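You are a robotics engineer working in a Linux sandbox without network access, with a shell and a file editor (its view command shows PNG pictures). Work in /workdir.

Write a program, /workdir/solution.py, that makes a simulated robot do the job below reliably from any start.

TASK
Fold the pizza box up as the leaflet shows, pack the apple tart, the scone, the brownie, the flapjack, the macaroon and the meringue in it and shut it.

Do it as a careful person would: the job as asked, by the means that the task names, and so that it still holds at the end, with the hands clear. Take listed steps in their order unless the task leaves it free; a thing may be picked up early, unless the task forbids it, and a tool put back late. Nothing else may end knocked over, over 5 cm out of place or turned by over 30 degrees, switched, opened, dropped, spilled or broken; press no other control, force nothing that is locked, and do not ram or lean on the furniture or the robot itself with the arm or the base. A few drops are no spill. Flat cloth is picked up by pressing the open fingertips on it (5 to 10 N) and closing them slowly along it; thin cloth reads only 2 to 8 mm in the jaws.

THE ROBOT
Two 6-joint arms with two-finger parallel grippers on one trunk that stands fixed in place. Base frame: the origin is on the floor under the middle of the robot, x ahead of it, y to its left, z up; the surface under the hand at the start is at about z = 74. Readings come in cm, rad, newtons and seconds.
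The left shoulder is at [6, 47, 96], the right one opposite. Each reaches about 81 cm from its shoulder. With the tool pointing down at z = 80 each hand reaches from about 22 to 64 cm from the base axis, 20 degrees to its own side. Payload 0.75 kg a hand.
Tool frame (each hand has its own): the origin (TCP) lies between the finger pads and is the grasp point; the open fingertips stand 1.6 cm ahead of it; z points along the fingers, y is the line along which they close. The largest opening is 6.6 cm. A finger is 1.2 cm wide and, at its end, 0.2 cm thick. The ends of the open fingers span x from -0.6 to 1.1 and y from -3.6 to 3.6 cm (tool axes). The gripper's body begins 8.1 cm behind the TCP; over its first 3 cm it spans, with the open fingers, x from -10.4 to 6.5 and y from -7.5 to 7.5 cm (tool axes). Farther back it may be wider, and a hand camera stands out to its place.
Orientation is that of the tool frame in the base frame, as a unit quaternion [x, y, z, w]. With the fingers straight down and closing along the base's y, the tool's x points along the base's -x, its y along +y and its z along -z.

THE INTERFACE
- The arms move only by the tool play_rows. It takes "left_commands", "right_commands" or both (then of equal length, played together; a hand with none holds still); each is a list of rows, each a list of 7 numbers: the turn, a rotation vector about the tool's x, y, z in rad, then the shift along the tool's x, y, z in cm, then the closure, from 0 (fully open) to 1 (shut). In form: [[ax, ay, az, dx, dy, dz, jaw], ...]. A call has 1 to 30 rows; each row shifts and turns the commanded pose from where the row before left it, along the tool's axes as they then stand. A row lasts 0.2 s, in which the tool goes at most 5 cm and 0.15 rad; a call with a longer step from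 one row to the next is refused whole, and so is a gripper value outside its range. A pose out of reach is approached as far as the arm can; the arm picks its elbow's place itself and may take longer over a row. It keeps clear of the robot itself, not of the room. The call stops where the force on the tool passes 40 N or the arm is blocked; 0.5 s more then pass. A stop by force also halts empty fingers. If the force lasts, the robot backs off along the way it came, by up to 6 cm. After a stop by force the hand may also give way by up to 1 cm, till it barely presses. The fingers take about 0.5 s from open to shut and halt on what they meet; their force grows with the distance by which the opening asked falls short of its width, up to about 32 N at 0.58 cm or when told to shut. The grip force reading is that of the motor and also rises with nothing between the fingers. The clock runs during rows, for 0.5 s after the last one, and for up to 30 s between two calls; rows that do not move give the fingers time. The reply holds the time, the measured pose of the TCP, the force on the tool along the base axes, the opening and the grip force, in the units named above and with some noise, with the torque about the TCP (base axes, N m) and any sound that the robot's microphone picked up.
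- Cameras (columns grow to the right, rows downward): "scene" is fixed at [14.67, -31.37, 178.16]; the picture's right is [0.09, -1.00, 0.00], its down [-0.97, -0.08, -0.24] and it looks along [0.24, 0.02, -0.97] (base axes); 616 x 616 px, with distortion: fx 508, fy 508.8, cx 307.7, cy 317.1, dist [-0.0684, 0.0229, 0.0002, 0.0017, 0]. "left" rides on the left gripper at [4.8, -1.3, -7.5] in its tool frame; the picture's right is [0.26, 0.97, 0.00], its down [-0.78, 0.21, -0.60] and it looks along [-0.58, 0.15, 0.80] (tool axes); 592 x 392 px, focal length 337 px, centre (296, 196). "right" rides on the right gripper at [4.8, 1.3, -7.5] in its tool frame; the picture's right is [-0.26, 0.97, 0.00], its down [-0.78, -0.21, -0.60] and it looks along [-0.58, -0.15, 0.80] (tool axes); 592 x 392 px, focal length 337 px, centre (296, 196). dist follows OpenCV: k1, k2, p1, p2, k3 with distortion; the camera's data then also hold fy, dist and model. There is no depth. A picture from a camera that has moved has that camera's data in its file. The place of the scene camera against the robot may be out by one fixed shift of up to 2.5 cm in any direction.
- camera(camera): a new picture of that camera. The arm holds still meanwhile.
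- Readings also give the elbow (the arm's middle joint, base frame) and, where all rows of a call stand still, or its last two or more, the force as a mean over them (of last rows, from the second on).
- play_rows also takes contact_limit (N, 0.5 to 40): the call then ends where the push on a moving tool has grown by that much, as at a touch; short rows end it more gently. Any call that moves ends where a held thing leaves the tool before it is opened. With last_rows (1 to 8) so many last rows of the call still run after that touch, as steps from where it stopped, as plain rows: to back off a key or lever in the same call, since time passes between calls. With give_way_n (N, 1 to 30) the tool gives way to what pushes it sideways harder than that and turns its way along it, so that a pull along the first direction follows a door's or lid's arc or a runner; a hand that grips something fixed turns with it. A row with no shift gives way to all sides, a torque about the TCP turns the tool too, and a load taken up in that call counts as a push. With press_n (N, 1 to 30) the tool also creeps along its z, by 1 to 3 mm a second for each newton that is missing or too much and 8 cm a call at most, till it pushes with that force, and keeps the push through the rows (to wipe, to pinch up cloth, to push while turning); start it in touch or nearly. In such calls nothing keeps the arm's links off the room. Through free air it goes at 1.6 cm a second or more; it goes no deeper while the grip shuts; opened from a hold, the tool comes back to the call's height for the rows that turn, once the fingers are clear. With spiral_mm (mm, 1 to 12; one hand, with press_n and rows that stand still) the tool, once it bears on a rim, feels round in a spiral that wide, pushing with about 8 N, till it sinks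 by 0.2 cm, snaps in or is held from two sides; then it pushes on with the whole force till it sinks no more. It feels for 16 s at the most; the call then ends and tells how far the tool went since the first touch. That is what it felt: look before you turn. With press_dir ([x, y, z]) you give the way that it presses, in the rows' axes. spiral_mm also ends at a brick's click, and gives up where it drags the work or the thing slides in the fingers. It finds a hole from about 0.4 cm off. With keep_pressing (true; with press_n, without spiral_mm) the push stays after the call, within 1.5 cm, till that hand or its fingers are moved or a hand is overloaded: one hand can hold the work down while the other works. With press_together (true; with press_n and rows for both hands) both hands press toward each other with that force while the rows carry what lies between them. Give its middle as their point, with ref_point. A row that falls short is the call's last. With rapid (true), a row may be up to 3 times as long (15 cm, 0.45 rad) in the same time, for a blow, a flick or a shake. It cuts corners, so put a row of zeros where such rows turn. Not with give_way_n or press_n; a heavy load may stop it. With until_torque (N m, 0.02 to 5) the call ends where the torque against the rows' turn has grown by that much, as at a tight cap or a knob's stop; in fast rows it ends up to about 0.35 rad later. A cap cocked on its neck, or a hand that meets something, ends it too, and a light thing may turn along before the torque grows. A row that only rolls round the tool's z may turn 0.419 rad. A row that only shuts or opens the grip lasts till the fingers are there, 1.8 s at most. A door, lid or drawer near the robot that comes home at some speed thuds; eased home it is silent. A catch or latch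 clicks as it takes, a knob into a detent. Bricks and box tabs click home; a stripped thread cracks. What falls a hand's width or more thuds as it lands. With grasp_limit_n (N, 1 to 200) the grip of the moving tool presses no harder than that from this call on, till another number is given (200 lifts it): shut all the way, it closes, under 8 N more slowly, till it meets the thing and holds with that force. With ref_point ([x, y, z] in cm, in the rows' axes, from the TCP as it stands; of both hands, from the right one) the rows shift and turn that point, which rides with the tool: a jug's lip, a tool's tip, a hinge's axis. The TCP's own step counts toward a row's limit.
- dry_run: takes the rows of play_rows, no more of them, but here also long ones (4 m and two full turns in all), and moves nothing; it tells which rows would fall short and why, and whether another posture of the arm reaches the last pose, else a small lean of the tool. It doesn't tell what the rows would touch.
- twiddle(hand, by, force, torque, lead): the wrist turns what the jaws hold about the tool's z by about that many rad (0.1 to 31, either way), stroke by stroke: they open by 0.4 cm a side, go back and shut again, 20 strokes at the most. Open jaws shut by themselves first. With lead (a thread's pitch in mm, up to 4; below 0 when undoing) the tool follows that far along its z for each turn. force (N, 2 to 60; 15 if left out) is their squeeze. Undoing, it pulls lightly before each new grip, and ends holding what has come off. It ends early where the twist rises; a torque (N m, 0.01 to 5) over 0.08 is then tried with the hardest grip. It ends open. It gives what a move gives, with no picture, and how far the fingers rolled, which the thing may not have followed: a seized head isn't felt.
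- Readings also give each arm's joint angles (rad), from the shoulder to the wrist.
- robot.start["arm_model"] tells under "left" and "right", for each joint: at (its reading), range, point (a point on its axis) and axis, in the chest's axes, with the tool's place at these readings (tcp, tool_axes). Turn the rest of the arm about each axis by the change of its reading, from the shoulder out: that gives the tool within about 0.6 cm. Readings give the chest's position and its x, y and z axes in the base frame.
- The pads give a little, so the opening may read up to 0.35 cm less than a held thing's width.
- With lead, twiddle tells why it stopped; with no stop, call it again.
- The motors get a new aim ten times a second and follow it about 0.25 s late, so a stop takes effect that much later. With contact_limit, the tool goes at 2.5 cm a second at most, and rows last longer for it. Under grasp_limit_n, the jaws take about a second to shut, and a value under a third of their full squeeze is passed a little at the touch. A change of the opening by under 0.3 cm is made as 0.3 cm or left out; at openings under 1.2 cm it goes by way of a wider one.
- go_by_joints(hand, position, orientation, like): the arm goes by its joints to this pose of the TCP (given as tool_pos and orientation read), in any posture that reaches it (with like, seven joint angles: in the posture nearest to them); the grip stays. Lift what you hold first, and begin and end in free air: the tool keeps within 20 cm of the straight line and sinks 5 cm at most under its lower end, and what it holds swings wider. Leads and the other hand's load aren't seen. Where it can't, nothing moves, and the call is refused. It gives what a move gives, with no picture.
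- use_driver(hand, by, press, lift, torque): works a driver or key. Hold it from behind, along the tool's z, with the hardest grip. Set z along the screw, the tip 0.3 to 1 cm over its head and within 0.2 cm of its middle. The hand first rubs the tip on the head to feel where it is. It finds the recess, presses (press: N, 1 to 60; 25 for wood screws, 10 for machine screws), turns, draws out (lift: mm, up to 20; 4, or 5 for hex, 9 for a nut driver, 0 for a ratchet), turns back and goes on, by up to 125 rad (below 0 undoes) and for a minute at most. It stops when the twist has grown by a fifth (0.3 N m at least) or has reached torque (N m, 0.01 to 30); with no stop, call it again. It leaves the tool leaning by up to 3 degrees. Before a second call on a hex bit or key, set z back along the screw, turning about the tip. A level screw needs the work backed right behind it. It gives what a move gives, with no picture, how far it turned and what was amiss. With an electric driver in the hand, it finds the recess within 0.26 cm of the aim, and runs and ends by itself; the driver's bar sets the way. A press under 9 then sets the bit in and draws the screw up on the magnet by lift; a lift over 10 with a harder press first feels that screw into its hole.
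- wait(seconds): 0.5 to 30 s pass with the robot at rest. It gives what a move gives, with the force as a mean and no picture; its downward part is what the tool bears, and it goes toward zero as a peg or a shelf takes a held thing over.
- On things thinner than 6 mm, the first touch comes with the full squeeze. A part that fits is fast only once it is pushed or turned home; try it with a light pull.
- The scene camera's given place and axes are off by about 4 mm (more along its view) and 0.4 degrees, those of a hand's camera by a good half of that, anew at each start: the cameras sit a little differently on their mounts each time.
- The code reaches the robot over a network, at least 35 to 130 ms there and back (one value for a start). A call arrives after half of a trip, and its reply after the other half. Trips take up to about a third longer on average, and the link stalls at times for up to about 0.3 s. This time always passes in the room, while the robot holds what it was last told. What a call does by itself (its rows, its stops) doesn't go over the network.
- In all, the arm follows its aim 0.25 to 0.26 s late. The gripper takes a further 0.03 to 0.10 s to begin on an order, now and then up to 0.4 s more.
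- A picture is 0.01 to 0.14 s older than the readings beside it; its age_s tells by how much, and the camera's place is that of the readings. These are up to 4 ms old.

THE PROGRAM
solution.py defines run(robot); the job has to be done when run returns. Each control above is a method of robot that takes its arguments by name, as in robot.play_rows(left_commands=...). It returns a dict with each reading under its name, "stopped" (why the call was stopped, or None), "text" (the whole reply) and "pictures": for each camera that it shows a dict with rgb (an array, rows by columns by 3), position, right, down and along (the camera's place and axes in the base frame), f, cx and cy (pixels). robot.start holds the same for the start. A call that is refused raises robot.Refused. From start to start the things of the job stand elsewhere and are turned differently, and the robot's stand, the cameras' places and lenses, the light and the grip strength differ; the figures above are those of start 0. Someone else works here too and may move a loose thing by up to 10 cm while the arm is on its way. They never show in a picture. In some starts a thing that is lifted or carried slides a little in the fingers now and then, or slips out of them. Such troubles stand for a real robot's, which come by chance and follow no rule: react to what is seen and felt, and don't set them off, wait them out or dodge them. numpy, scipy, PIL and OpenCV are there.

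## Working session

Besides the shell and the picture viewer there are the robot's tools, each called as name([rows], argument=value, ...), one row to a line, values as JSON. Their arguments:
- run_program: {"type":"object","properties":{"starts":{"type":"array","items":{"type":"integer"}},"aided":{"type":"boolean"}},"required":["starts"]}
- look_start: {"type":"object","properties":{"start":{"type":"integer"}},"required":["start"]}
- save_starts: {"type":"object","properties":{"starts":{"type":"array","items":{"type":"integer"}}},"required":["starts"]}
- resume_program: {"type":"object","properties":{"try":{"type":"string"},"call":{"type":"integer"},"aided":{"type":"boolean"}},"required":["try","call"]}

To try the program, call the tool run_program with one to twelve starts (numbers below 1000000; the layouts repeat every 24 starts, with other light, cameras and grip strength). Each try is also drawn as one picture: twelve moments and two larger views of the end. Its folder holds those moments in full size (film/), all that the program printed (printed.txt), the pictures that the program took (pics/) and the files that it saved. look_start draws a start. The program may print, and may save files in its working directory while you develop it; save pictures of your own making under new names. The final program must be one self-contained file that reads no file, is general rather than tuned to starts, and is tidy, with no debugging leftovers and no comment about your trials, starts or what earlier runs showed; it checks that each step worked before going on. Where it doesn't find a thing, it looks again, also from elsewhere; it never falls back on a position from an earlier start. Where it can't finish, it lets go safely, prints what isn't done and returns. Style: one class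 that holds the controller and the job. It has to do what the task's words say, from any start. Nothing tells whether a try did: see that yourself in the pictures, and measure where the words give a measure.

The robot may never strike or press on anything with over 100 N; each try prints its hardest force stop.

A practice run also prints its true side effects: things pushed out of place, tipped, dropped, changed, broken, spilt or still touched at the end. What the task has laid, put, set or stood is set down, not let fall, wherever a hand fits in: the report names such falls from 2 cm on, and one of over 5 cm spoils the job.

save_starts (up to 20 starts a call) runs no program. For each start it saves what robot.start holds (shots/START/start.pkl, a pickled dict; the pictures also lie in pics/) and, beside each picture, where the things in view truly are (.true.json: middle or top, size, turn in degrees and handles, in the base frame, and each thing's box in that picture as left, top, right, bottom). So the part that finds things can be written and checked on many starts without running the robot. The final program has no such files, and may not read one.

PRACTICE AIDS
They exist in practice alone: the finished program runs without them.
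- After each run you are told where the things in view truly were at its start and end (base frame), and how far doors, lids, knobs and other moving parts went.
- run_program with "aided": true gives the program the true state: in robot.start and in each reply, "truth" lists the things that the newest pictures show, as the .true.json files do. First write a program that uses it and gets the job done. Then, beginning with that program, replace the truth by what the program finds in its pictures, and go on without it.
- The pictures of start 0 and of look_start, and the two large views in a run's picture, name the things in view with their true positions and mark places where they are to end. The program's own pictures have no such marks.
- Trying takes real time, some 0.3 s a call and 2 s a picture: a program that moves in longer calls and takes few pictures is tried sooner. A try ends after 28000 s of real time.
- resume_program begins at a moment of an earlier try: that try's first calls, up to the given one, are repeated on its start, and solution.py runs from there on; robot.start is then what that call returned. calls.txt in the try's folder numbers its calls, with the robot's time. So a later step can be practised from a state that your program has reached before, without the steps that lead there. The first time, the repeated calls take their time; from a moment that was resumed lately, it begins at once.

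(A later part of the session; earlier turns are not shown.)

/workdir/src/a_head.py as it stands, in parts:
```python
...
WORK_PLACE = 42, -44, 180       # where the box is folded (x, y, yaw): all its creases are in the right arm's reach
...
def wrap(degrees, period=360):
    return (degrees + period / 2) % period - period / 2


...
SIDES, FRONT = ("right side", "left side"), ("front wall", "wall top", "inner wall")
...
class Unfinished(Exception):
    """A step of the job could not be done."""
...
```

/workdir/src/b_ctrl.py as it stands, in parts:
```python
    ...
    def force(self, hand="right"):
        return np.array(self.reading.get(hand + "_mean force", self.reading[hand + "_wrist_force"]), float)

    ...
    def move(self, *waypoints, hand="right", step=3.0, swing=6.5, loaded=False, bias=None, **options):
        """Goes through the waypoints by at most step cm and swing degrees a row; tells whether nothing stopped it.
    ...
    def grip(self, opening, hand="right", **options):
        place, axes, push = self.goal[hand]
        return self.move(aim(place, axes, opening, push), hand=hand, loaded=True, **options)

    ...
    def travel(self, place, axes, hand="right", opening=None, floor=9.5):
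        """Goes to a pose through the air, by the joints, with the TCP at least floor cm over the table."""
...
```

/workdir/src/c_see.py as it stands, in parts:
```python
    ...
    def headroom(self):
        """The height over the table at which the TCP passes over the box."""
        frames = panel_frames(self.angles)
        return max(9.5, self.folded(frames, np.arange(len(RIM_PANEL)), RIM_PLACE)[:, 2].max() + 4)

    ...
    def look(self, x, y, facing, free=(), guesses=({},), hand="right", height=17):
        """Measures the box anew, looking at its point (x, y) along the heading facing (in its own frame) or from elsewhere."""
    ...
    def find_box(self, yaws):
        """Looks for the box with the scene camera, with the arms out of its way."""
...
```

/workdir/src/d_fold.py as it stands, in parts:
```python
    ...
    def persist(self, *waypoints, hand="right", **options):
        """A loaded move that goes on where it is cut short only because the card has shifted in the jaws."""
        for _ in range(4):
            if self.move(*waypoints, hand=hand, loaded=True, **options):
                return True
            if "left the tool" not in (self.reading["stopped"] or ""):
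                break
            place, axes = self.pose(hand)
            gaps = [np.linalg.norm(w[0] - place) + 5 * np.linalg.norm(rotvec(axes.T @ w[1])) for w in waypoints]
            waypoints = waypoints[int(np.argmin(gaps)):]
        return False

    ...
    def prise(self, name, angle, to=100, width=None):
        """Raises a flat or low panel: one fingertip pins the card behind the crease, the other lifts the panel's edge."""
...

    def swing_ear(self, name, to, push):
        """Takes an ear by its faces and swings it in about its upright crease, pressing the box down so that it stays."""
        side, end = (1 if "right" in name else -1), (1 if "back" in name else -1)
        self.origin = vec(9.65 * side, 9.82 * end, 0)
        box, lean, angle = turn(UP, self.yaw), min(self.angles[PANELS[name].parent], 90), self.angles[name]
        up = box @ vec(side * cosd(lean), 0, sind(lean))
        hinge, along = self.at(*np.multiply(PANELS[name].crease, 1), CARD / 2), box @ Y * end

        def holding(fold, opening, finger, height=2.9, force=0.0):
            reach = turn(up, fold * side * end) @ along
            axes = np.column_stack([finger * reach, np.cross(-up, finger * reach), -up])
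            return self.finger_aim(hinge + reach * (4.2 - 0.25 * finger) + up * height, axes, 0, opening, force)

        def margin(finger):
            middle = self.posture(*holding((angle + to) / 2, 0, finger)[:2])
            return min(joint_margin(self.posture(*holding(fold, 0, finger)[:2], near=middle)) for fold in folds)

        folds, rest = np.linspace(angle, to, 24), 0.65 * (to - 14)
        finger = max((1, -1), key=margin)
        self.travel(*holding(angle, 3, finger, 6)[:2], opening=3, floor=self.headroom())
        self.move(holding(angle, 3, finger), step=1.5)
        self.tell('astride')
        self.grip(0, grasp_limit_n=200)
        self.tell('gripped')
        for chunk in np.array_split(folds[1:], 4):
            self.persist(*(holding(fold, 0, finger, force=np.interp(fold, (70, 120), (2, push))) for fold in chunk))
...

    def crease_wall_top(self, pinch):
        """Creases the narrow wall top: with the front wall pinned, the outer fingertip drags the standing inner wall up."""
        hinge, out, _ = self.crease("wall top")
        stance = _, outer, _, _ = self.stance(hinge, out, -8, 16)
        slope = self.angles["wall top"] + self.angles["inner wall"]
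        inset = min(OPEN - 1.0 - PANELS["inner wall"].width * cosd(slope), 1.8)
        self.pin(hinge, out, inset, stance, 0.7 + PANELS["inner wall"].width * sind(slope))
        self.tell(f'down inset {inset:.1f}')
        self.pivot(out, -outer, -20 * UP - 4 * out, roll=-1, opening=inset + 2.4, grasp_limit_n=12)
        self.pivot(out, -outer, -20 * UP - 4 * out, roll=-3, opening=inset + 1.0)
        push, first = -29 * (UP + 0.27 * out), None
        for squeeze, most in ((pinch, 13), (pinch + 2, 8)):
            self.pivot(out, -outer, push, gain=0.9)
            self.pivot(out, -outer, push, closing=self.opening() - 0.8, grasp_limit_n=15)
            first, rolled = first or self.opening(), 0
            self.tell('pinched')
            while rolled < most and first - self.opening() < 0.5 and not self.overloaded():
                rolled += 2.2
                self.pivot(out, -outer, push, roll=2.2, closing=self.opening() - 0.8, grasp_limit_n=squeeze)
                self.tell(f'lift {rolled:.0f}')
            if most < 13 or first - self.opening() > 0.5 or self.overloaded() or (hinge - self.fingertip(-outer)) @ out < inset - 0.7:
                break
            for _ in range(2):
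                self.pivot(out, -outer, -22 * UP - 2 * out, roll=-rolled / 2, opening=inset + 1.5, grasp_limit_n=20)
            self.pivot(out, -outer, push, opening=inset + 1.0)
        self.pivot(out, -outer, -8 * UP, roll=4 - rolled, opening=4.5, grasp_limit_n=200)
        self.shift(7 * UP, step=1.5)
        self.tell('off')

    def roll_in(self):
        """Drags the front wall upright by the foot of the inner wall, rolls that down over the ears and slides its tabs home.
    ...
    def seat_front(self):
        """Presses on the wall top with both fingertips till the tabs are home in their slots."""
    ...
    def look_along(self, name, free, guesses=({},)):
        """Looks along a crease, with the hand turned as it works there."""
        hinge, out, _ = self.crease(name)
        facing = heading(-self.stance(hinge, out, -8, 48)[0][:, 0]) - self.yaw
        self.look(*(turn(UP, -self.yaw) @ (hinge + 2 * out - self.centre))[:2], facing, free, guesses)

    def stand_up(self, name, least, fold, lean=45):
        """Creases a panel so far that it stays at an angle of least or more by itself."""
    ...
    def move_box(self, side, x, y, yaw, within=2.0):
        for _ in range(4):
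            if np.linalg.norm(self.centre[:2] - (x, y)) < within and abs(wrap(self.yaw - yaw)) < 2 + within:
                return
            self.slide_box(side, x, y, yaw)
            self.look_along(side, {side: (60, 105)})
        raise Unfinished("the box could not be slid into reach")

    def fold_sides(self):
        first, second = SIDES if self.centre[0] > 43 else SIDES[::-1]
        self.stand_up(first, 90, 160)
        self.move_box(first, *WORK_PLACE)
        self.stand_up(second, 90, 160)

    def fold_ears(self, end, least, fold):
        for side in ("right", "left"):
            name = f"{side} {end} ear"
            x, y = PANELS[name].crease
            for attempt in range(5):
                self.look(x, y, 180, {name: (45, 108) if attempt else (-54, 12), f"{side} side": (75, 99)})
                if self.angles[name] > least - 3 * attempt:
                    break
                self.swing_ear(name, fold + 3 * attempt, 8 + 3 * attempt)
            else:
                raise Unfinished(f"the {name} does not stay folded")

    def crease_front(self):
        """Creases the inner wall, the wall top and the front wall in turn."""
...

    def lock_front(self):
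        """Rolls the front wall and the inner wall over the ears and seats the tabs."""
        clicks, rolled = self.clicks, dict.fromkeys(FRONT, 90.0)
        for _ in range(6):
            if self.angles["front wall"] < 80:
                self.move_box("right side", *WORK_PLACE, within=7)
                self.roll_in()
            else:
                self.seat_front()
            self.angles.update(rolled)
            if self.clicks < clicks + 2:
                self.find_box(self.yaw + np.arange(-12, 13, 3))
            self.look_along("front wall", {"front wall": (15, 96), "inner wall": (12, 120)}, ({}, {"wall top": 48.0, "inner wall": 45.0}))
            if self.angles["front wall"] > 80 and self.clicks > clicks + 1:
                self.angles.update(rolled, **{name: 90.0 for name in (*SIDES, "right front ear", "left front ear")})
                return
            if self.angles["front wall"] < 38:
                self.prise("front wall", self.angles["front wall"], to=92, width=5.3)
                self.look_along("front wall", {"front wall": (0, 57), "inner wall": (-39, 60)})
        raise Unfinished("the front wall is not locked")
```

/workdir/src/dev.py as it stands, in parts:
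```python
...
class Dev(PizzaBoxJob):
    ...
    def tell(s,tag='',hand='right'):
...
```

```bash
cd /workdir; python3 - <<'E'
s=open('src/d_fold.py').read()
a=s.index("        folds, rest = np.linspace(angle, to, 24)"); b=s.index("    def crease_wall_top")
s=s[:a]+'''        folds, rest, height = np.linspace(angle, to, 24), 0.65 * (to - 14), 2.9
        finger = max((1, -1), key=margin)
        self.travel(*holding(angle, 3, finger, 6)[:2], opening=3, floor=self.headroom())
        self.move(holding(angle, 3, finger), step=1.5)
        self.tell('astride')
        self.grip(0, grasp_limit_n=200)
        self.tell('gripped')
        for chunk in ([angle], *np.array_split(folds[1:], 5), [to] * 8, *np.array_split(np.linspace(to, rest, 11)[1:], 2)):
            self.persist(*(holding(fold, 0, finger, height, 9) for fold in chunk))
            height = float(np.clip(height + 0.025 * (self.force()[2] - 9), 2.3, 3.0))
            self.tell(f'ear {chunk[-1]:.0f} {height:.2f}')
        self.move(holding(rest, 2.5, finger, height, 5), *[holding(rest, 2.5, finger)] * 2, holding(rest, 2.5, finger, 6.5),
                  loaded=True, step=1.5)
        self.tell('off')

'''+s[b:]
s=s.replace("def swing_ear(self, name, to, push):","def swing_ear(self, name, to):").replace("self.swing_ear(name, fold + 3 * attempt, 8 + 3 * attempt)","self.swing_ear(name, fold + 3 * attempt)")
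s=s.replace('''            for attempt in range(5):
                self.look(x, y, 180,''','''            for attempt in range(5):
                self.move_box("right side", *WORK_PLACE, within=6)
                self.look(x, y, 180,''')
a=s.index("    def lock_front(self):")
s=s[:a]+'''    def lock_front(self):
        """Rolls the front wall and the inner wall over the ears and seats the tabs."""
        clicks, rolled = self.clicks, dict.fromkeys(FRONT, 90.0)
        loose = {"front wall": (15, 96), "inner wall": (12, 120)}
        for _ in range(8):
            wall = self.angles["front wall"]
            if wall > 80:
                self.seat_front()
            elif wall < 36:
                self.prise("front wall", wall, to=92, width=5.3)
            elif not self.move_box("right side", *WORK_PLACE, within=7):
                self.roll_in()
                self.angles.update(rolled)
                self.find_box(self.yaw + np.arange(-12, 13, 3))
            self.look_along("front wall", loose, (rolled, {"wall top": 48.0, "inner wall": 45.0}))
            if self.angles["front wall"] > 80 and self.clicks > clicks + 1 and wall > 80:
                self.angles.update(rolled, **{name: 90.0 for name in (*SIDES, "right front ear", "left front ear")})
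                return
        raise Unfinished("the front wall is not locked")

    def fold_box(self):
        """Does the leaflet's steps up to those that shut the box."""
        self.fold_sides()
        self.fold_ears("front", 82, 156)
        self.crease_front()
        self.lock_front()
        self.fold_ears("back", 84, 158)
        for name, least, fold, lean in (("right wing", 90, 158, 45), ("left wing", 90, 158, 45), ("flap", 62, 124, 35)):
            self.move_box("right side", *WORK_PLACE, within=6)
            self.stand_up(name, least, fold, lean)
'''
s=s.replace('''        for _ in range(4):
            if np.linalg.norm(self.centre[:2] - (x, y)) < within and abs(wrap(self.yaw - yaw)) < 2 + within:
                return
''','''        """Slides the box to a place unless it is near it; tells whether it had to."""
        for attempt in range(4):
            if np.linalg.norm(self.centre[:2] - (x, y)) < within and abs(wrap(self.yaw - yaw)) < 2 + within:
                return attempt > 0
''')
open('src/d_fold.py','w').write(s)
E
cat tmp/old_d_pack.py; cat tmp/pack.py; echo ------; cat tmp/lid.py; echo -----; cat tmp/tuck.py; ls runs/077_start9; cat runs/077_start9/log.txt | cut -c1-200 | tail -30
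```

```text
    # ---------------------------------------------------------------- packing

    def grasp_axes(self, jaw, tilt):
        """The hand's axes with the jaws closing along the heading jaw and the fingers tilted about that line."""
        return turn(UP, jaw - 90) @ turn(Y, -tilt) @ DOWN

    def grasp_place(self, spot, axes, floor=0.0):
        """The TCP's place for a pastry at spot, with the fingertips' lowest corner just over the floor."""
        corner = max(0.6 * axes[2, 0], -1.1 * axes[2, 0]) - TIP * axes[2, 2]
        height = corner + 0.45
        ahead = (height - 1.2) / -axes[2, 2]
        return vec(*(spot - ahead * axes[:, 2] - 0.25 * axes[:, 0])[:2], TABLE + floor + height)

    def reachable(self, place, axes, hand):
        """Whether the arm gets there, and 7 cm higher, without being stretched out or near a joint's stop."""
        postures = [inverse_kinematics(place + UP * up, axes, hand) for up in (0, 7)]
        return all(joint_margin(q) > 0.1 and q[2] > 0.42 and q[4] > 0.15 for q in postures)

    def best_grasp(self, pastry, others, hand, steepest):
        """The cheapest (cost, jaw heading, tilt, width) with room for the fingers, or None."""
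        if pastry.round:
            ways = [(jaw, pastry.width) for jaw in range(-180, 180, 15)]
        else:
            ways = [(pastry.yaw + quarter, pastry.width if quarter % 180 else pastry.length) for quarter in (0, 90, 180, 270)]
        radial, found = heading(pastry.spot - shoulder(hand)), []
        for jaw, width in ways:
            fingers = [pastry.spot + side * turn(UP, jaw) @ X * min(OPEN, width + 2) / 2 for side in (-1, 1)]
            room = min([other.distance(finger) for other in others for finger in fingers] + [2.0])
            for tilt in range(0, steepest + 1, 3):
                axes = self.grasp_axes(jaw, tilt)
                if self.reachable(self.grasp_place(pastry.spot, axes), axes, hand):
                    cost = tilt + 20 * (2 - room) ** 2 + abs(wrap(jaw - 90 - radial)) / 15 + 12 * (width > 5)
                    found.append((cost, jaw, tilt, width))
                    break
        return min(found, default=None)

    def pick(self, pastry, hand, grasp):
        _, jaw, tilt, width = grasp
        axes, wide = self.grasp_axes(jaw, tilt), min(OPEN, width + 2)
        place = self.grasp_place(pastry.spot, axes)
        self.travel(place + 6 * UP, axes, hand, opening=wide, floor=9)
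        self.settle(place + 3 * UP, axes, hand)
        self.move(aim(place, axes), hand=hand, step=1.0)
        self.tell('astride', hand)
        self.grip(0, hand, grasp_limit_n=3)
        self.tell('gripped', hand)
        return self.pose(hand)[0] - place

    def set_down(self, spot, axes, hand, floor, clear, offset):
        place = self.grasp_place(spot, axes, floor) + UP * offset[2]
        self.travel(place + UP * clear, axes, hand, floor=place[2] + clear - TABLE)
        self.tell('over', hand)
        self.move(aim(place + UP, axes), hand=hand, step=1.5)
        self.move(aim(place, axes), hand=hand, step=0.4)
        self.tell('down', hand)
        self.grip(min(OPEN, self.opening(hand) + 1.1), hand)
        self.shift(UP * max(clear, 5), hand, step=1.5)
        self.tell('up', hand)
NAMES=('apple tart','scone','brownie','flapjack','macaroon','meringue')
def true_pastries(d):
    T=d.robot.truth
    return {n:Pastry(vec(*T[n]['centre'][:2],TABLE),n not in('brownie','flapjack'),T[n]['size'][0],T[n]['size'][1],T[n]['yaw']) for n in NAMES}
def pack(d):
    left=list(NAMES); cells=[(x,y) for y in (4.4,-3.4) for x in (5.5,0,-5.5)]
    while left:
        d.observe(); P=true_pastries(d)
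        n=min(left,key=lambda n:np.linalg.norm(P[n].spot-shoulder('right'))); others=[P[m] for m in left if m!=n]
        g=d.best_grasp(P[n],others,'right',15); log('--',n,P[n].spot,g)
        if g is not None:
            off=d.pick(P[n],'right',g); x,y=cells.pop(0)
            d.set_down(d.at(x,y),d.grasp_axes(d.yaw-90,g[2]),'right',CARD,6.2,off); left.remove(n)
            log('   lies',turn(UP,-d.yaw)@(vec(*d.robot.truth[n]['centre'])-d.centre),d.robot.truth[n]['tilt'],(x,y))
        else:
            g,hand=min(((d.best_grasp(P[n],others,h,42),h) for h in('left','right')),key=lambda o:o[0][0] if o[0] else 1e9); log('   relay',hand,g)
            if hand=='left': d.travel(vec(36,-30,100),DOWN)
            off=d.pick(P[n],hand,g); spot=vec(38,-2,TABLE)
            d.set_down(spot,d.grasp_axes(heading(spot-shoulder(hand))+90,g[2]),hand,0,1.2,off)
            log('   lies',d.robot.truth[n]['centre'],d.robot.truth[n]['tilt'])
            if hand=='left': d.travel(vec(32,35,100),DOWN,'left')
------
def say(d,t,hand='right'):
    d.tell(t,hand); T=d.robot.truth
    if 'pizza box lid' in d.robot.fresh:
        c,yaw=d.true_box(); p=turn(UP,-yaw)@(vec(*T['pizza box lid']['pivot'])-c); log(f"        Bw~{math.degrees(math.atan2(p[2]-0.15,p[1]-10.16)):.0f}")
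def hold(d):
    d.observe(); d.origin=vec(9.65,0,0)
    axes=d.grasp_axes(d.yaw+180,45); tip=d.at(9.65,-4.3,3.1)
    a=d.finger_aim(tip,axes,0,2.6)
    d.travel(a[0]+4*UP,axes,'left',opening=2.6,floor=11); d.settle(a[0]+3*UP,axes,'left'); d.tell('above','left')
    d.move(aim(*a[:2]),hand='left',step=1.0); d.tell('astride','left'); d.grip(0,'left',grasp_limit_n=200); d.tell('held','left')
    d.move(aim(*d.goal['left'][:2],0,5),hand='left',loaded=True); d.tell('pressed','left')
def let_go(d,far=True):
    d.move(aim(*d.goal['left'][:2],0,0),hand='left',loaded=True)
    d.grip(2.2,'left'); ax=d.pose('left')[1]; d.shift(-9*ax[:,2]+UP,'left',step=1.5)
    if far: d.travel(vec(32,35,100),DOWN,'left')
def lift(d):
    d.observe()
    hinge,out,width=d.crease('lid flap')
    axis=np.cross(out,UP); back=d.at(-2,10.16,0.15); d.origin=vec(0,10.16,0)
    ang=d.angles['lid flap']; outer=-1
    def holding(bw,lid,opening,radius=1.8,pull=0,lag=0):
        R=turn(axis,bw+lid); rolled=R@turn(axis,ang-90-lag)
        axes=np.column_stack([np.cross(UP,outer*out),outer*out,-UP])
        return d.finger_aim(back+turn(axis,bw)@out*5.07+R@(out*19.37)+rolled@UP*radius,rolled@axes,0,opening,R@out*pull)
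    d.travel(*holding(0,0,4,5)[:2],opening=4); d.move(holding(0,0,4),step=1.5); d.tell('astride')
    d.grip(0,grasp_limit_n=200); d.tell('gripped')
    def at(t,pull=1.5): return holding(t*0.9,t*0.1,0,pull=np.interp(t,(10,30),(0,pull)),lag=np.interp(t,(0,20,70,100),(0,8,12,24)))
    for a in range(0,100,20):
        d.persist(*(at(l) for l in np.linspace(a,a+20,7)[1:])); say(d,f'lift {a+20}')
        if d.robot.truth['pizza box']['tilt']>10: return
    d.pause(2); say(d,'paused')
    d.persist(*(holding(t*0.9,t*0.1,0,lag=np.interp(t,(45,55,96),(0,-15,20))) for t in range(96,44,-3))); say(d,'back')
    d.move(holding(40,5,3),holding(40,5,3),holding(40,5,3,7),loaded=True,step=1.5); say(d,'off')
def pushing(d,theta,r=16.5,clear=0.0,push=0.0,back=0.0):
    out=turn(UP,d.yaw)@Y; axis=np.cross(out,UP)
    tip=d.at(0,10.16,0.15)+turn(axis,min(theta,88))@out*5.07+turn(axis,theta)@(out*r-UP*(0.35+clear))+out*back
    axes=turn(axis,-np.interp(theta,(30,60,110,165),(50,42,30,0)))@np.column_stack([np.cross(UP,-out),-out,-UP])
    return d.finger_aim(tip,axes,0,0,push)
def behind(d,bw,theta,r=16.5,clear=0.0):
    out=turn(UP,d.yaw)@Y; axis=np.cross(out,UP)
    tip=d.at(0,10.16,0.15)+turn(axis,bw)@out*5.07+turn(axis,theta)@(out*r-UP*(0.35+clear))
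    axes=turn(axis,-np.interp(theta,(30,60,110,165),(50,42,30,0)))@np.column_stack([np.cross(UP,-out),-out,-UP])
    return d.finger_aim(tip,axes,0,0)
def lid_state(d):
    T=d.robot.truth; c,yaw=d.true_box(); p=turn(UP,-yaw)@(vec(*T['pizza box lid']['pivot'])-c)
    bw=math.degrees(math.atan2(p[2]-0.15,p[1]-10.16)); return bw,bw+T['pizza box lid']['now']
def shut(d,r=16.5):
    d.observe(); bw,th=lid_state(d); log('lid',bw,th)
    w=behind(d,bw,th,r=24,clear=2.5); d.move(aim(d.pose()[0]+5*UP,d.pose()[1],0)); d.travel(w[0]+UP*10,w[1],opening=0,floor=28)
    d.move(w,behind(d,bw,th,r=r,clear=2.5),step=1.5); say(d,'behind')
    for t0,t1 in zip(*(lambda a:(a[:-1],a[1:]))(np.linspace(th,112,4))):
        d.move(*(behind(d,np.interp(t,(th,110),(bw,90)),t,r) for t in np.linspace(t0,t1,8)[1:]),loaded=True); say(d,f'push {t1:.0f}')
    let_go(d); d.mark('ajar'); say(d,'ajar')
    for t in range(112,180,10):
        d.move(behind(d,90,t+5,r),behind(d,90,min(180,t+10),r),loaded=True,step=0.8); say(d,f'push {t+10}')
        if d.force()[2]>12: break
    d.robot.camera(camera='scene'); d.mark('down')
    out=turn(UP,d.yaw)@Y
    for k in range(3): d.pivot(out,0,-12*UP-3*out,closing=0); say(d,'press')
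    d.mark('pressed')
    d.pivot(out,0,-2*UP,closing=0)
    d.shift(10*UP,step=0.7); d.pause(2); say(d,'off')
-----
def unbend(d,to=25):
    d.observe(); bw,th=lid_state(d); lid=th-bw
    hinge,out,width=d.crease('lid flap')
    axis=np.cross(out,UP); back=d.at(-2,10.16,0.15); d.origin=vec(0,10.16,0)
    ang=d.angles['lid flap']; outer=-1
    def holding(fl,opening,radius=1.8):
        R=turn(axis,bw+lid); rolled=R@turn(axis,fl-90)
        axes=np.column_stack([np.cross(UP,outer*out),outer*out,-UP])
        return d.finger_aim(back+turn(axis,bw)@out*5.07+R@(out*19.37)+rolled@UP*radius,rolled@axes,0,opening)
    d.move(holding(ang,4,6),holding(ang,4),step=1.5); say(d,'astride'); d.grip(0,grasp_limit_n=200)
    for part in np.array_split(np.linspace(ang,to,15),3):
        d.persist(*(holding(f,0) for f in part)); say(d,'unbend')
    d.pause(2)
    d.persist(*(holding(f,0) for f in np.linspace(to,70,8))); say(d,'back')
    d.move(holding(70,4),holding(70,4),holding(70,4,7),loaded=True,step=1.5); say(d,'off')
def lower(d,r=16.5):
    d.observe(); bw,th=lid_state(d); log('lid',bw,th)
    w=behind(d,bw,th,r=24,clear=2.5); d.move(aim(d.pose()[0]+5*UP,d.pose()[1],0)); d.travel(w[0]+UP*10,w[1],opening=0,floor=28)
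    d.move(w,behind(d,bw,th,r=r,clear=2.5),step=1.5); say(d,'behind')
    d.move(*(behind(d,np.interp(t,(th,110),(bw,90)),t,r) for t in np.linspace(th,112,22)[1:]),loaded=True); say(d,f'push')
    let_go(d); say(d,'ajar')
    d.move(*(behind(d,90,t,r) for t in np.linspace(112,152,9)[1:]),loaded=True,step=1.0); say(d,f'push')
def tuck(d,flap=120,a=4.2,b=2.3):
    d.observe(); out=turn(UP,d.yaw)@Y; H=d.at(0,10.16,5.22); axis=np.cross(out,UP)
    tilted=lambda t:turn(axis,-t)@np.column_stack([np.cross(UP,-out),-out,-UP])
    frame=lambda alpha:(-out*cosd(alpha)+UP*sind(alpha),out*sind(alpha)+UP*cosd(alpha))
    u,n=frame(27)
    d.move(d.finger_aim(H+u*10+0.3*n,tilted(35),0,0),loaded=True,step=1.0); say(d,'slid')
    def block(alpha,fore,clear=0.0):
        u,n=frame(alpha)
        C=H+19.37*u
        upper,low=C-a*u+0.15*n,C-b*n+(0.15-b*math.tan(math.radians(flap-90)))*u
        y=unit(low-upper); z=-(n*(y@u)-u*(y@n))
        axes=np.column_stack([np.cross(y*sign,z),y*sign,z])
        return d.finger_aim((upper+low)/2-z*clear+u*fore,axes,0,np.linalg.norm(low-upper))
    best=None
    for sign in (1,-1):
        m=min(joint_margin(inverse_kinematics(*block(al,2.3)[:2],'left')) for al in (28,20,8)); log('sign',sign,m)
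        if best is None or m>best[0]: best=m,sign
    sign=best[1]
    w=block(28,2.6,2); w=aim(w[0]-2*out,*w[1:3]); d.travel(w[0],w[1],'left',opening=w[2],floor=14); d.move(block(28,2.6,1),block(22,2.4),hand='left',step=1.0); say(d,'block','left')
    d.move(d.finger_aim(H+3*out+3*UP,tilted(35),0,0),d.finger_aim(H+1.5*out-1.2*UP,tilted(35),0,0),step=2); d.settle(*d.finger_aim(H+0.3*out-1.2*UP,tilted(35),0,0)[:2]); say(d,'backstop')
    for al_,fl in ((22,1.2),(21,0.5),(20,0),(16,0),(13,0),(10,0),(7.5,0)):
        d.move(block(al_,fl),hand='left',loaded=True,step=0.6); say(d,f'tuck {al_} {fl}','left')
    place,axes=d.pose('left'); upper=place+axes@vec(0,-sign*d.opening('left')/2,TIP)
    tilt=math.degrees(math.acos(-axes[2,2])); log('tilt',tilt)
    for t,o in ((24,4.4),(18,5.0),(18,5.8)):
        d.move(d.finger_aim(upper,turn(axis,t-tilt)@axes,-sign,o),hand='left',loaded=True,step=0.6); say(d,f'roll {t}','left')
    d.shift(-3*d.pose('left')[1][:,2]-out,'left',step=0.6); say(d,'withdrawn','left')
    d.pause(3); say(d,'wait','left')
    d.travel(vec(32,35,100),DOWN,'left',floor=14)
    d.shift(2*out+7*UP); axes=tilted(0)
    d.move(d.finger_aim(d.at(0,-7,11),axes,0,0)); say(d,'over')
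    for z in (7.5,6.5,5.8,5.3):
        d.move(d.finger_aim(d.at(0,-7,z),axes,0,0),loaded=True,step=0.5); say(d,f'press {z}')
    d.move(d.finger_aim(d.at(0,-7,5.0),axes,0,0,6),loaded=True,step=0.5); say(d,f'press')
    d.move(d.finger_aim(d.at(0,-7,12),axes,0,0),loaded=True,step=1); say(d,f'off')
    d.pause(20); say(d,'end')
def run(robot):
    d=make(robot); d.observe(); let_go(d,False); hold(d); unbend(d); d.mark('unbent'); lower(d)
    tuck(d)
    survey(d); say(d,'final')
calls.txt
film
film.png
log.txt
mark_unbent.pkl
pics
printed.txt
solution.py
907 tuck 7.5 0: op 3.92/1 F[1 -3 1] M[0.2 0.1 -0. ] [-0.2 -15.1 6.9][-0.1 -18.4 4.9] box 38.1,-14.4,203.0 Wt=90 Iw=89 Rbe=90 Fl=111 Lid=88 Bw=87 Lbe=90 Lw=93
        Bw~87
tilt 30.689835073314313
908 roll 24: op 4.26/1 F[-3 4 1] M[-0.1 0. 0. ] [-0.2 -15. 7. ][-0.2 -18.9 5.3] box 38.1,-14.4,203.0 Wt=90 Iw=89 Rbe=90 Fl=103 Lid=87 Bw=88 Lbe=90 Lw=93
        Bw~88
909 roll 18: op 4.96/0 F[-3 4 0] M[-0.2 -0.1 -0. ] [-0.3 -14.6 7.1][-0.3 -19.4 5.6] box 38.0,-14.1,203.0 Wt=90 Iw=89 Rbe=89 Fl=91 Lid=87 Bw=87 Lbe=90 Lw=93
        Bw~87
910 roll 18: op 5.80/0 F[4 -7 3] M[0.1 0.2 0. ] [-0.3 -13.8 7.3][-0.2 -19.3 5.5] box 37.8,-13.5,203.0 Wt=90 Iw=89 Rbe=89 Fl=91 Lid=86 Bw=87 Lbe=89 Lw=93
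        Bw~86
911 withdrawn: op 5.85/0 F[2 -5 -2] M[0. -0. -0.] [-0.2 -15. 9.3][-0. -20.6 7.5] box 37.3,-12.6,202.0 Wt=90 Iw=89 Rbe=89 Fl=91 Lid=86 Bw=87 Lbe=89 Lw=93
        Bw~87
912 wait: op 5.85/0 F[3 -5 -2] M[-0. -0. 0.] [-0.2 -15.1 9.4][-0. -20.6 7.6] box 37.3,-12.6,202.0 Wt=90 Iw=89 Rbe=89 Fl=91 Lid=86 Bw=87 Lbe=89 Lw=93
        Bw~87
915 over: op 0.00/25 F[-3 -5 0] M[0.1 -0. -0. ] [0.3 -15.2 11.1][0.3 -15.2 11.1] box 37.3,-12.6,202.6 Rs=89 Wt=90 Iw=89 Rw=93 Fl=91 Lid=86 Ls=89 Lw=93
        Bw~87
916 press 7.5: op 0.00/25 F[0 0 1] M[-0.1 0.1 -0. ] [-0.1 -15.2 7.7][-0.1 -15.2 7.7] box 37.3,-12.6,202.6 Rs=89 Wt=90 Iw=89 Rw=93 Fl=91 Lid=86 Ls=89 Lw=93
        Bw~87
917 press 6.5: op 0.00/25 F[0 0 2] M[-0.1 0. -0. ] [-0. -15.1 6.8][-0. -15.1 6.8] box 37.3,-12.6,202.6 Rs=89 Wt=90 Iw=89 Rw=93 Fl=90 Lid=87 Ls=89 Lw=93
        Bw~87
918 press 5.8: op 0.00/25 F[1 1 1] M[-0.1 0.1 -0. ] [-0.1 -15.2 6.1][-0.1 -15.2 6.1] box 37.3,-12.6,202.6 Rs=89 Wt=90 Iw=89 Rw=93 Fl=89 Lid=90 Ls=89 Lw=93
        Bw~87
919 press 5.3: op 0.00/25 F[-1 1 2] M[-0.1 0.1 -0. ] [-0.1 -15.1 5.5][-0.1 -15.1 5.5] box 37.3,-12.6,202.6 Rs=89 Wt=90 Iw=89 Rw=93 Fl=88 Lid=92 Ls=89 Lw=93
        Bw~87
920 press: op 0.00/25 F[1 1 10] M[-0.1 0.2 -0. ] [0.2 -15. 4.8][0.2 -15. 4.8] box 37.3,-12.6,202.6 Rs=90 Wt=90 Iw=89 Rw=93 Fl=86 Lid=94 Ls=90 Lw=93
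        Bw~88
921 off: op 0.00/25 F[1 0 -2] M[0.1 -0.1 -0. ] [0. -15.2 11.9][0. -15.2 11.9] box 37.3,-12.6,202.2 Rs=90 Wt=90 Iw=89 Rw=93 Fl=86 Lid=94 Ls=90 Lw=93
        Bw~88
922 end: op 0.00/25 F[1 1 -2] M[0. -0. -0.] [-0.2 -15.3 12.5][-0.2 -15.3 12.5] box 37.3,-12.6,202.2 Rs=90 Wt=90 Iw=89 Rw=93 Fl=86 Lid=94 Ls=90 Lw=93
        Bw~88
925 final: op 0.00/25 F[2 -3 1] M[-0.1 -0.1 -0. ] [35.8 43.7 28.6][35.8 43.7 28.6] box 37.3,-12.6,202.0 Wt=90
```

```bash
cd /workdir; ls; wc -l src/*.py; cat src/a_head.py
```

```text
build.py
dev
pics
runs
shots
solution.py
src
start0
tmp
  298 src/a_head.py
  155 src/b_ctrl.py
  255 src/c_see.py
  431 src/d_fold.py
  104 src/dev.py
 1243 total
"""Folds a pizza box from its flat blank, packs six pastries in it and shuts it."""
import itertools
import math
from typing import NamedTuple

import cv2
import numpy as np
from scipy import ndimage, optimize
from scipy.spatial.transform import Rotation

TABLE = 74.0
CARD = 0.3
WALL_TOP = 0.67
OPEN = 6.6              # widest opening of the jaws
TIP = 1.6               # the fingertips stand this far ahead of the TCP
HANDS = ("left", "right")
X, Y, UP = np.eye(3)
NEAR = (0 * X, 2.5 * X, -2.5 * X, 2.5 * Y, -2.5 * Y)
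WORK_PLACE = 42, -44, 180       # where the box is folded (x, y, yaw): all its creases are in the right arm's reach
# The way of the fingertip that rolls the inner wall in: how far it is past the front wall's crease and over the table,
# the opening, the hand's lean and the push.
ROLL_IN = ((1.3, 6.1, 4.6, 27, 0), (2.6, 5.75, 4.3, 27, 0), (3.8, 5.3, 4.1, 25, 1), (4.8, 4.7, 3.9, 22, 2),
           (5.2, 4.2, 3.8, 19, 2), (5.5, 3.7, 3.6, 16, 2), (5.7, 2.9, 3.3, 12, 2), (5.6, 2.1, 2.9, 6, 2),
           (4.9, 2.0, 2.2, -2, 0), (4.3, 2.0, 1.8, -8, 0))
DOWN = np.diag([-1.0, 1.0, -1.0])

UPPER_ARM, FOREARM, HAND, ELBOW_OFFSET = 30.594, 30.0, 19.97, 0.1974
JOINT_RANGE = np.array([[-3.054, 3.054], [-1.815, 1.222], [0.035, 3.107],
                        [-3.054, 3.054], [-1.833, 2.199], [-3.054, 3.054]])
JOINT_LAG = np.array([1.5, 11.0, 7.0, 3.0, 3.0, 3.5]) * 1e-3    # rad by which friction holds each joint back
JOINT_GIVE = np.array([11.0, 3.2, 5.2, 12.0, 5.5, 15.0]) * 1e-3  # rad by which each yields to 1 N m
FLANGE = np.array([[0.0, 0, 1], [0, 1, 0], [-1, 0, 0]])
# How far an arm may be from its model: the joints' zeros, the shoulder's place and tilt, the camera's place and turn.
ARM_DOUBT = np.array([0.02] * 3 + [0.06] * 3 + [0.7, 0.7, 0.3] + [0.006] * 2 + [0.15] * 3 + [0.004] * 3)


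def vec(*values):
    return np.array(values, float)


def unit(v):
    return v / np.linalg.norm(v)


def sind(degrees):
    return math.sin(math.radians(degrees))


def cosd(degrees):
    return math.cos(math.radians(degrees))


def spin(rotation_vector):
    return cv2.Rodrigues(np.asarray(rotation_vector, float))[0]


def turn(axis, degrees):
    return spin(axis * math.radians(degrees))


def rotvec(matrix):
    return Rotation.from_matrix(matrix).as_rotvec()


def wrap(degrees, period=360):
    return (degrees + period / 2) % period - period / 2


def heading(v):
    return math.degrees(math.atan2(v[1], v[0]))


def mirror(hand):
    return 1 if hand == "right" else -1


def shoulder(hand):
    return vec(6, -47 * mirror(hand), 96)


def forward_kinematics(q, hand):
    m, pitch = mirror(hand), q[1] + q[2] - math.pi / 2
    waist = spin(UP * m * q[0])
    wrist = shoulder(hand) + waist @ vec(UPPER_ARM * math.sin(q[1] + ELBOW_OFFSET) + FOREARM * math.cos(pitch), 0,
                                         UPPER_ARM * math.cos(q[1] + ELBOW_OFFSET) - FOREARM * math.sin(pitch))
    axes = waist @ spin(Y * pitch) @ spin(X * m * q[3]) @ spin(Y * q[4]) @ spin(X * m * q[5]) @ FLANGE
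    return wrist + HAND * axes[:, 2], axes


def inverse_kinematics(place, axes, hand, near=None):
    """Joint angles for a tool pose, nearest to `near`; None where the wrist is out of reach."""
    m, wrist = mirror(hand), place - HAND * axes[:, 2] - shoulder(hand)
    waist, radius, span = math.atan2(wrist[1], wrist[0]), math.hypot(*wrist[:2]), np.linalg.norm(wrist)
    if not 2 < span < UPPER_ARM + FOREARM - 1e-3:
        return None
    lean = math.atan2(radius, wrist[2]) - math.acos((UPPER_ARM ** 2 + span ** 2 - FOREARM ** 2) / (2 * UPPER_ARM * span))
    pitch = math.atan2(UPPER_ARM * math.cos(lean) - wrist[2], radius - UPPER_ARM * math.sin(lean))
    rest = (spin(UP * waist) @ spin(Y * pitch)).T @ axes @ FLANGE.T
    q = vec(m * waist, lean - ELBOW_OFFSET, pitch - lean + ELBOW_OFFSET + math.pi / 2,
            m * math.atan2(rest[1, 0], -rest[2, 0]), math.acos(np.clip(rest[0, 0], -1, 1)),
            m * math.atan2(rest[0, 1], rest[0, 2]))
    if near is None:
        return q
    postures = [q, q * vec(1, 1, 1, 1, -1, 1) + vec(0, 0, 0, math.pi, 0, math.pi)]
    for posture in postures:
        posture[[3, 5]] += 2 * math.pi * np.round((near - posture)[[3, 5]] / (2 * math.pi))
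    return min(postures, key=lambda posture: np.abs(posture - near).sum())


def true_pose(q, hand, errors):
    """Where the tool is at these joint readings on an arm with these errors."""
    (place, axes), tilt = forward_kinematics(q + errors[:6], hand), spin(vec(*errors[9:11], 0))
    return shoulder(hand) + errors[6:9] + tilt @ (place - shoulder(hand)), tilt @ axes


def joint_margin(q):
    return -1.0 if q is None else float(np.minimum(q - JOINT_RANGE[:, 0], JOINT_RANGE[:, 1] - q).min())


def gravity_sag(q):
    """How far the shoulder and the elbow come to rest below their command."""
    pitch = q[1] + q[2] - math.pi / 2
    from_elbow = FOREARM * math.cos(pitch) + 10 * math.cos(pitch + q[4])
    return vec(0, 4.5e-4 * (UPPER_ARM * math.sin(q[1] + ELBOW_OFFSET) + from_elbow), 2e-4 * from_elbow, 0, 0, 0)


def joint_strain(q, hand, push):
    """How far the joints yield when the fingertips push with this force (N)."""
    def work(angles):
        place, axes = forward_kinematics(angles, hand)
        return (place + TIP * axes[:, 2]) @ push / 100

    if not push.any():
        return np.zeros(6)
    return JOINT_GIVE * vec(*((work(q + 1e-4 * one) - work(q)) / 1e-4 for one in np.eye(6)))


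PARKED = {"left": (vec(32, 35, 100), DOWN), "right": (vec(24, -76, 104), turn(UP, -60) @ DOWN)}


def aim(place, axes, opening=None, push=0.0):
    """A waypoint: the pose of the TCP, the opening (None keeps it) and the fingertips' push (a number: downward)."""
    return place, axes, opening, -UP * push if np.isscalar(push) else push


class Panel(NamedTuple):
    """A part of the flat blank, in the box's frame: x to its right side, y toward the lid."""
    parent: str
    crease: tuple       # a point on the crease by which it hangs on its parent
    out: float          # the heading from that crease across the panel
    outline: tuple

    @property
    def width(self):
        return float(((np.array(self.outline) - self.crease) @ vec(cosd(self.out), sind(self.out))).max())


def across(parent, *half):
    """A panel that spans the blank's middle line, from the right half of its outline."""
    return Panel(parent, (0, half[0][1]), math.copysign(90, half[-1][1] - half[0][1]),
                 (*half, *((-x, y) for x, y in half[::-1])))


def pair(name, parent, crease, out, *outline):
    """A panel of the right half and its mirror image."""
    return {f"{side} {name}": Panel(parent.format(side), (sign * crease[0], crease[1]), 90 + sign * (out - 90),
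                                    tuple((sign * x, y) for x, y in outline)) for side, sign in (("right", 1), ("left", -1))}


PANELS = {
    "base": across(None, (9.65, -10.17), (9.65, 10.16)),
    **pair("side", "base", (9.65, 0), 0, (9.65, -9.82), (14.65, -9.82), (14.65, 9.82), (9.65, 9.82)),
    **pair("front ear", "{} side", (9.65, -9.82), -90, (9.95, -9.82), (14.5, -9.82), (14.5, -13.9), (13.4, -15.85), (9.95, -15.85)),
    **pair("back ear", "{} side", (9.65, 9.82), 90, (9.95, 9.82), (14.5, 9.82), (14.5, 13.65), (13.4, 15.6), (9.95, 15.6)),
    "front wall": across("base", (9.8, -10.17), (9.8, -15.17)),
    "wall top": across("front wall", (9.4, -15.17), (9.4, -15.84)),
    "inner wall": across("wall top", (9.35, -15.84), (9.2, -20.7)),
    **pair("tab", "inner wall", (5.3, -20.7), -90, (3.6, -20.7), (7.1, -20.7), (6.9, -21.0), (3.8, -21.0)),
    "back wall": across("base", (9.7, 10.16), (9.7, 15.23)),
    "lid": across("back wall", (9.24, 15.23), (9.24, 34.6)),
    **pair("wing", "lid", (9.24, 26.5), 0,
           (9.24, 15.7), (10.1, 16.0), (11.15, 16.8), (12.35, 18.3), (13.4, 20.35), (13.4, 32.2), (9.24, 33.8)),
    "flap": across("lid", (8.7, 34.6), (7.6, 38.68)),
}
SIDES, FRONT = ("right side", "left side"), ("front wall", "wall top", "inner wall")


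def panel_frames(angles):
    """For each panel the turn and the shift that take it from the flat blank to its folded place."""
    frames = {"base": (np.eye(3), np.zeros(3))}
    for name, (parent, crease, out, _) in list(PANELS.items())[1:]:
        hinge, fold = vec(*crease, CARD / 2), turn(vec(sind(out), -cosd(out), 0), angles[name])
        axes, shift = frames[parent]
        frames[name] = axes @ fold, shift + axes @ (hinge - fold @ hinge)
    return frames


def hanging_on(creases):
    """For each panel, whether it moves with one of these creases."""
    moves = {None: False}
    for name, panel in PANELS.items():
        moves[name] = name in creases or moves[panel.parent]
    return np.array([moves[name] for name in PANELS])


def panel_edges(outline):
    """The start, the end and the outward normal of each edge of an outline."""
    corners = np.array([(*corner, 0) for corner in outline], float)
    ends = np.roll(corners, -1, axis=0)
    normals = np.cross(ends - corners, UP) / np.linalg.norm(ends - corners, axis=1, keepdims=True)
    return corners, ends, normals * np.sign(np.sum(normals * (corners - corners.mean(0)), axis=1, keepdims=True))


def rim_points(spacing=0.5):
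    """Points along the edges of all panels: the panel's number, the place and the outward normal of each."""
    points = [(number, start + (end - start) * part, normal) for number, panel in enumerate(PANELS.values())
              for start, end, normal in zip(*panel_edges(panel.outline))
              for count in [math.ceil(np.linalg.norm(end - start) / spacing)] for part in (np.arange(count) + 0.5) / count]
    return tuple(np.array(column) for column in zip(*points))


EDGES = {name: panel_edges(panel.outline) for name, panel in PANELS.items()}
RIM_PANEL, RIM_PLACE, RIM_NORMAL = rim_points()


def pinhole(picture):
    """The picture without its lens's distortion, as the logarithm of each colour."""
    f, centre = picture["f"], vec(picture["cx"], picture["cy"])
    rgb = np.ascontiguousarray(picture["rgb"], np.float32)
    if "dist" in picture:
        lens, plain = (np.array([[f, 0, centre[0]], [0, fy, centre[1]], [0, 0, 1]]) for fy in (picture["fy"], f))
        rgb = cv2.undistort(rgb, lens, np.array(picture["dist"], float), None, plain)
    axes = Rotation.from_matrix(np.column_stack([picture[name] for name in ("right", "down", "along")])).as_matrix()
    return View(np.log(cv2.GaussianBlur(rgb, (0, 0), 0.8) + 6), np.array(picture["position"], float), axes, f, centre)


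class View(NamedTuple):
    colours: np.ndarray
    place: np.ndarray
    axes: np.ndarray
    f: float
    centre: np.ndarray

    def pixels(self, points):
        local = (points - self.place) @ self.axes
        return self.centre + self.f * local[..., :2] / np.maximum(local[..., 2:], 0.5)

    def rays(self, pixels):
        rays = np.concatenate([(pixels - self.centre) / self.f, np.ones_like(pixels[..., :1])], axis=-1) @ self.axes.T
        return rays / np.linalg.norm(rays, axis=-1, keepdims=True)

    def seen_from(self, axes, origin):
        """The same view with the camera's place given in another frame."""
        return self._replace(place=(self.place - origin) @ axes, axes=axes.T @ self.axes)


class Fit(NamedTuple):
    """The box as one picture shows it, and the edge points that were found: on the box, in the picture, and their normals."""
    pose: tuple
    angles: dict
    quality: float
    points: np.ndarray
    pixels: np.ndarray
    normals: np.ndarray


def sample(image, pixels):
    pixels = pixels.astype(np.float32)
    return cv2.remap(image, pixels[..., 0], pixels[..., 1], cv2.INTER_LINEAR, borderValue=[math.nan] * 4)


class Pastry(NamedTuple):
    spot: np.ndarray
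    round: bool
    length: float
    width: float
    yaw: float

    def distance(self, point):
        """How far a point lies from the pastry's rim, seen from above."""
        local = np.abs(turn(UP, -self.yaw) @ (point - self.spot))[:2]
        if self.round:
            return float(np.linalg.norm(local)) - self.width / 2
        return float(np.linalg.norm(np.maximum(local - (self.length / 2, self.width / 2), 0)))


class Unfinished(Exception):
    """A step of the job could not be done."""


class PizzaBoxJob:

    def __init__(self, robot):
        self.robot = robot
        self.clicks = 0
        self.centre, self.yaw, self.angles = vec(45, -30, TABLE), 0.0, dict.fromkeys(PANELS, 0.0)
        self.scene_error = np.zeros(3)
        self.start_arms()
```

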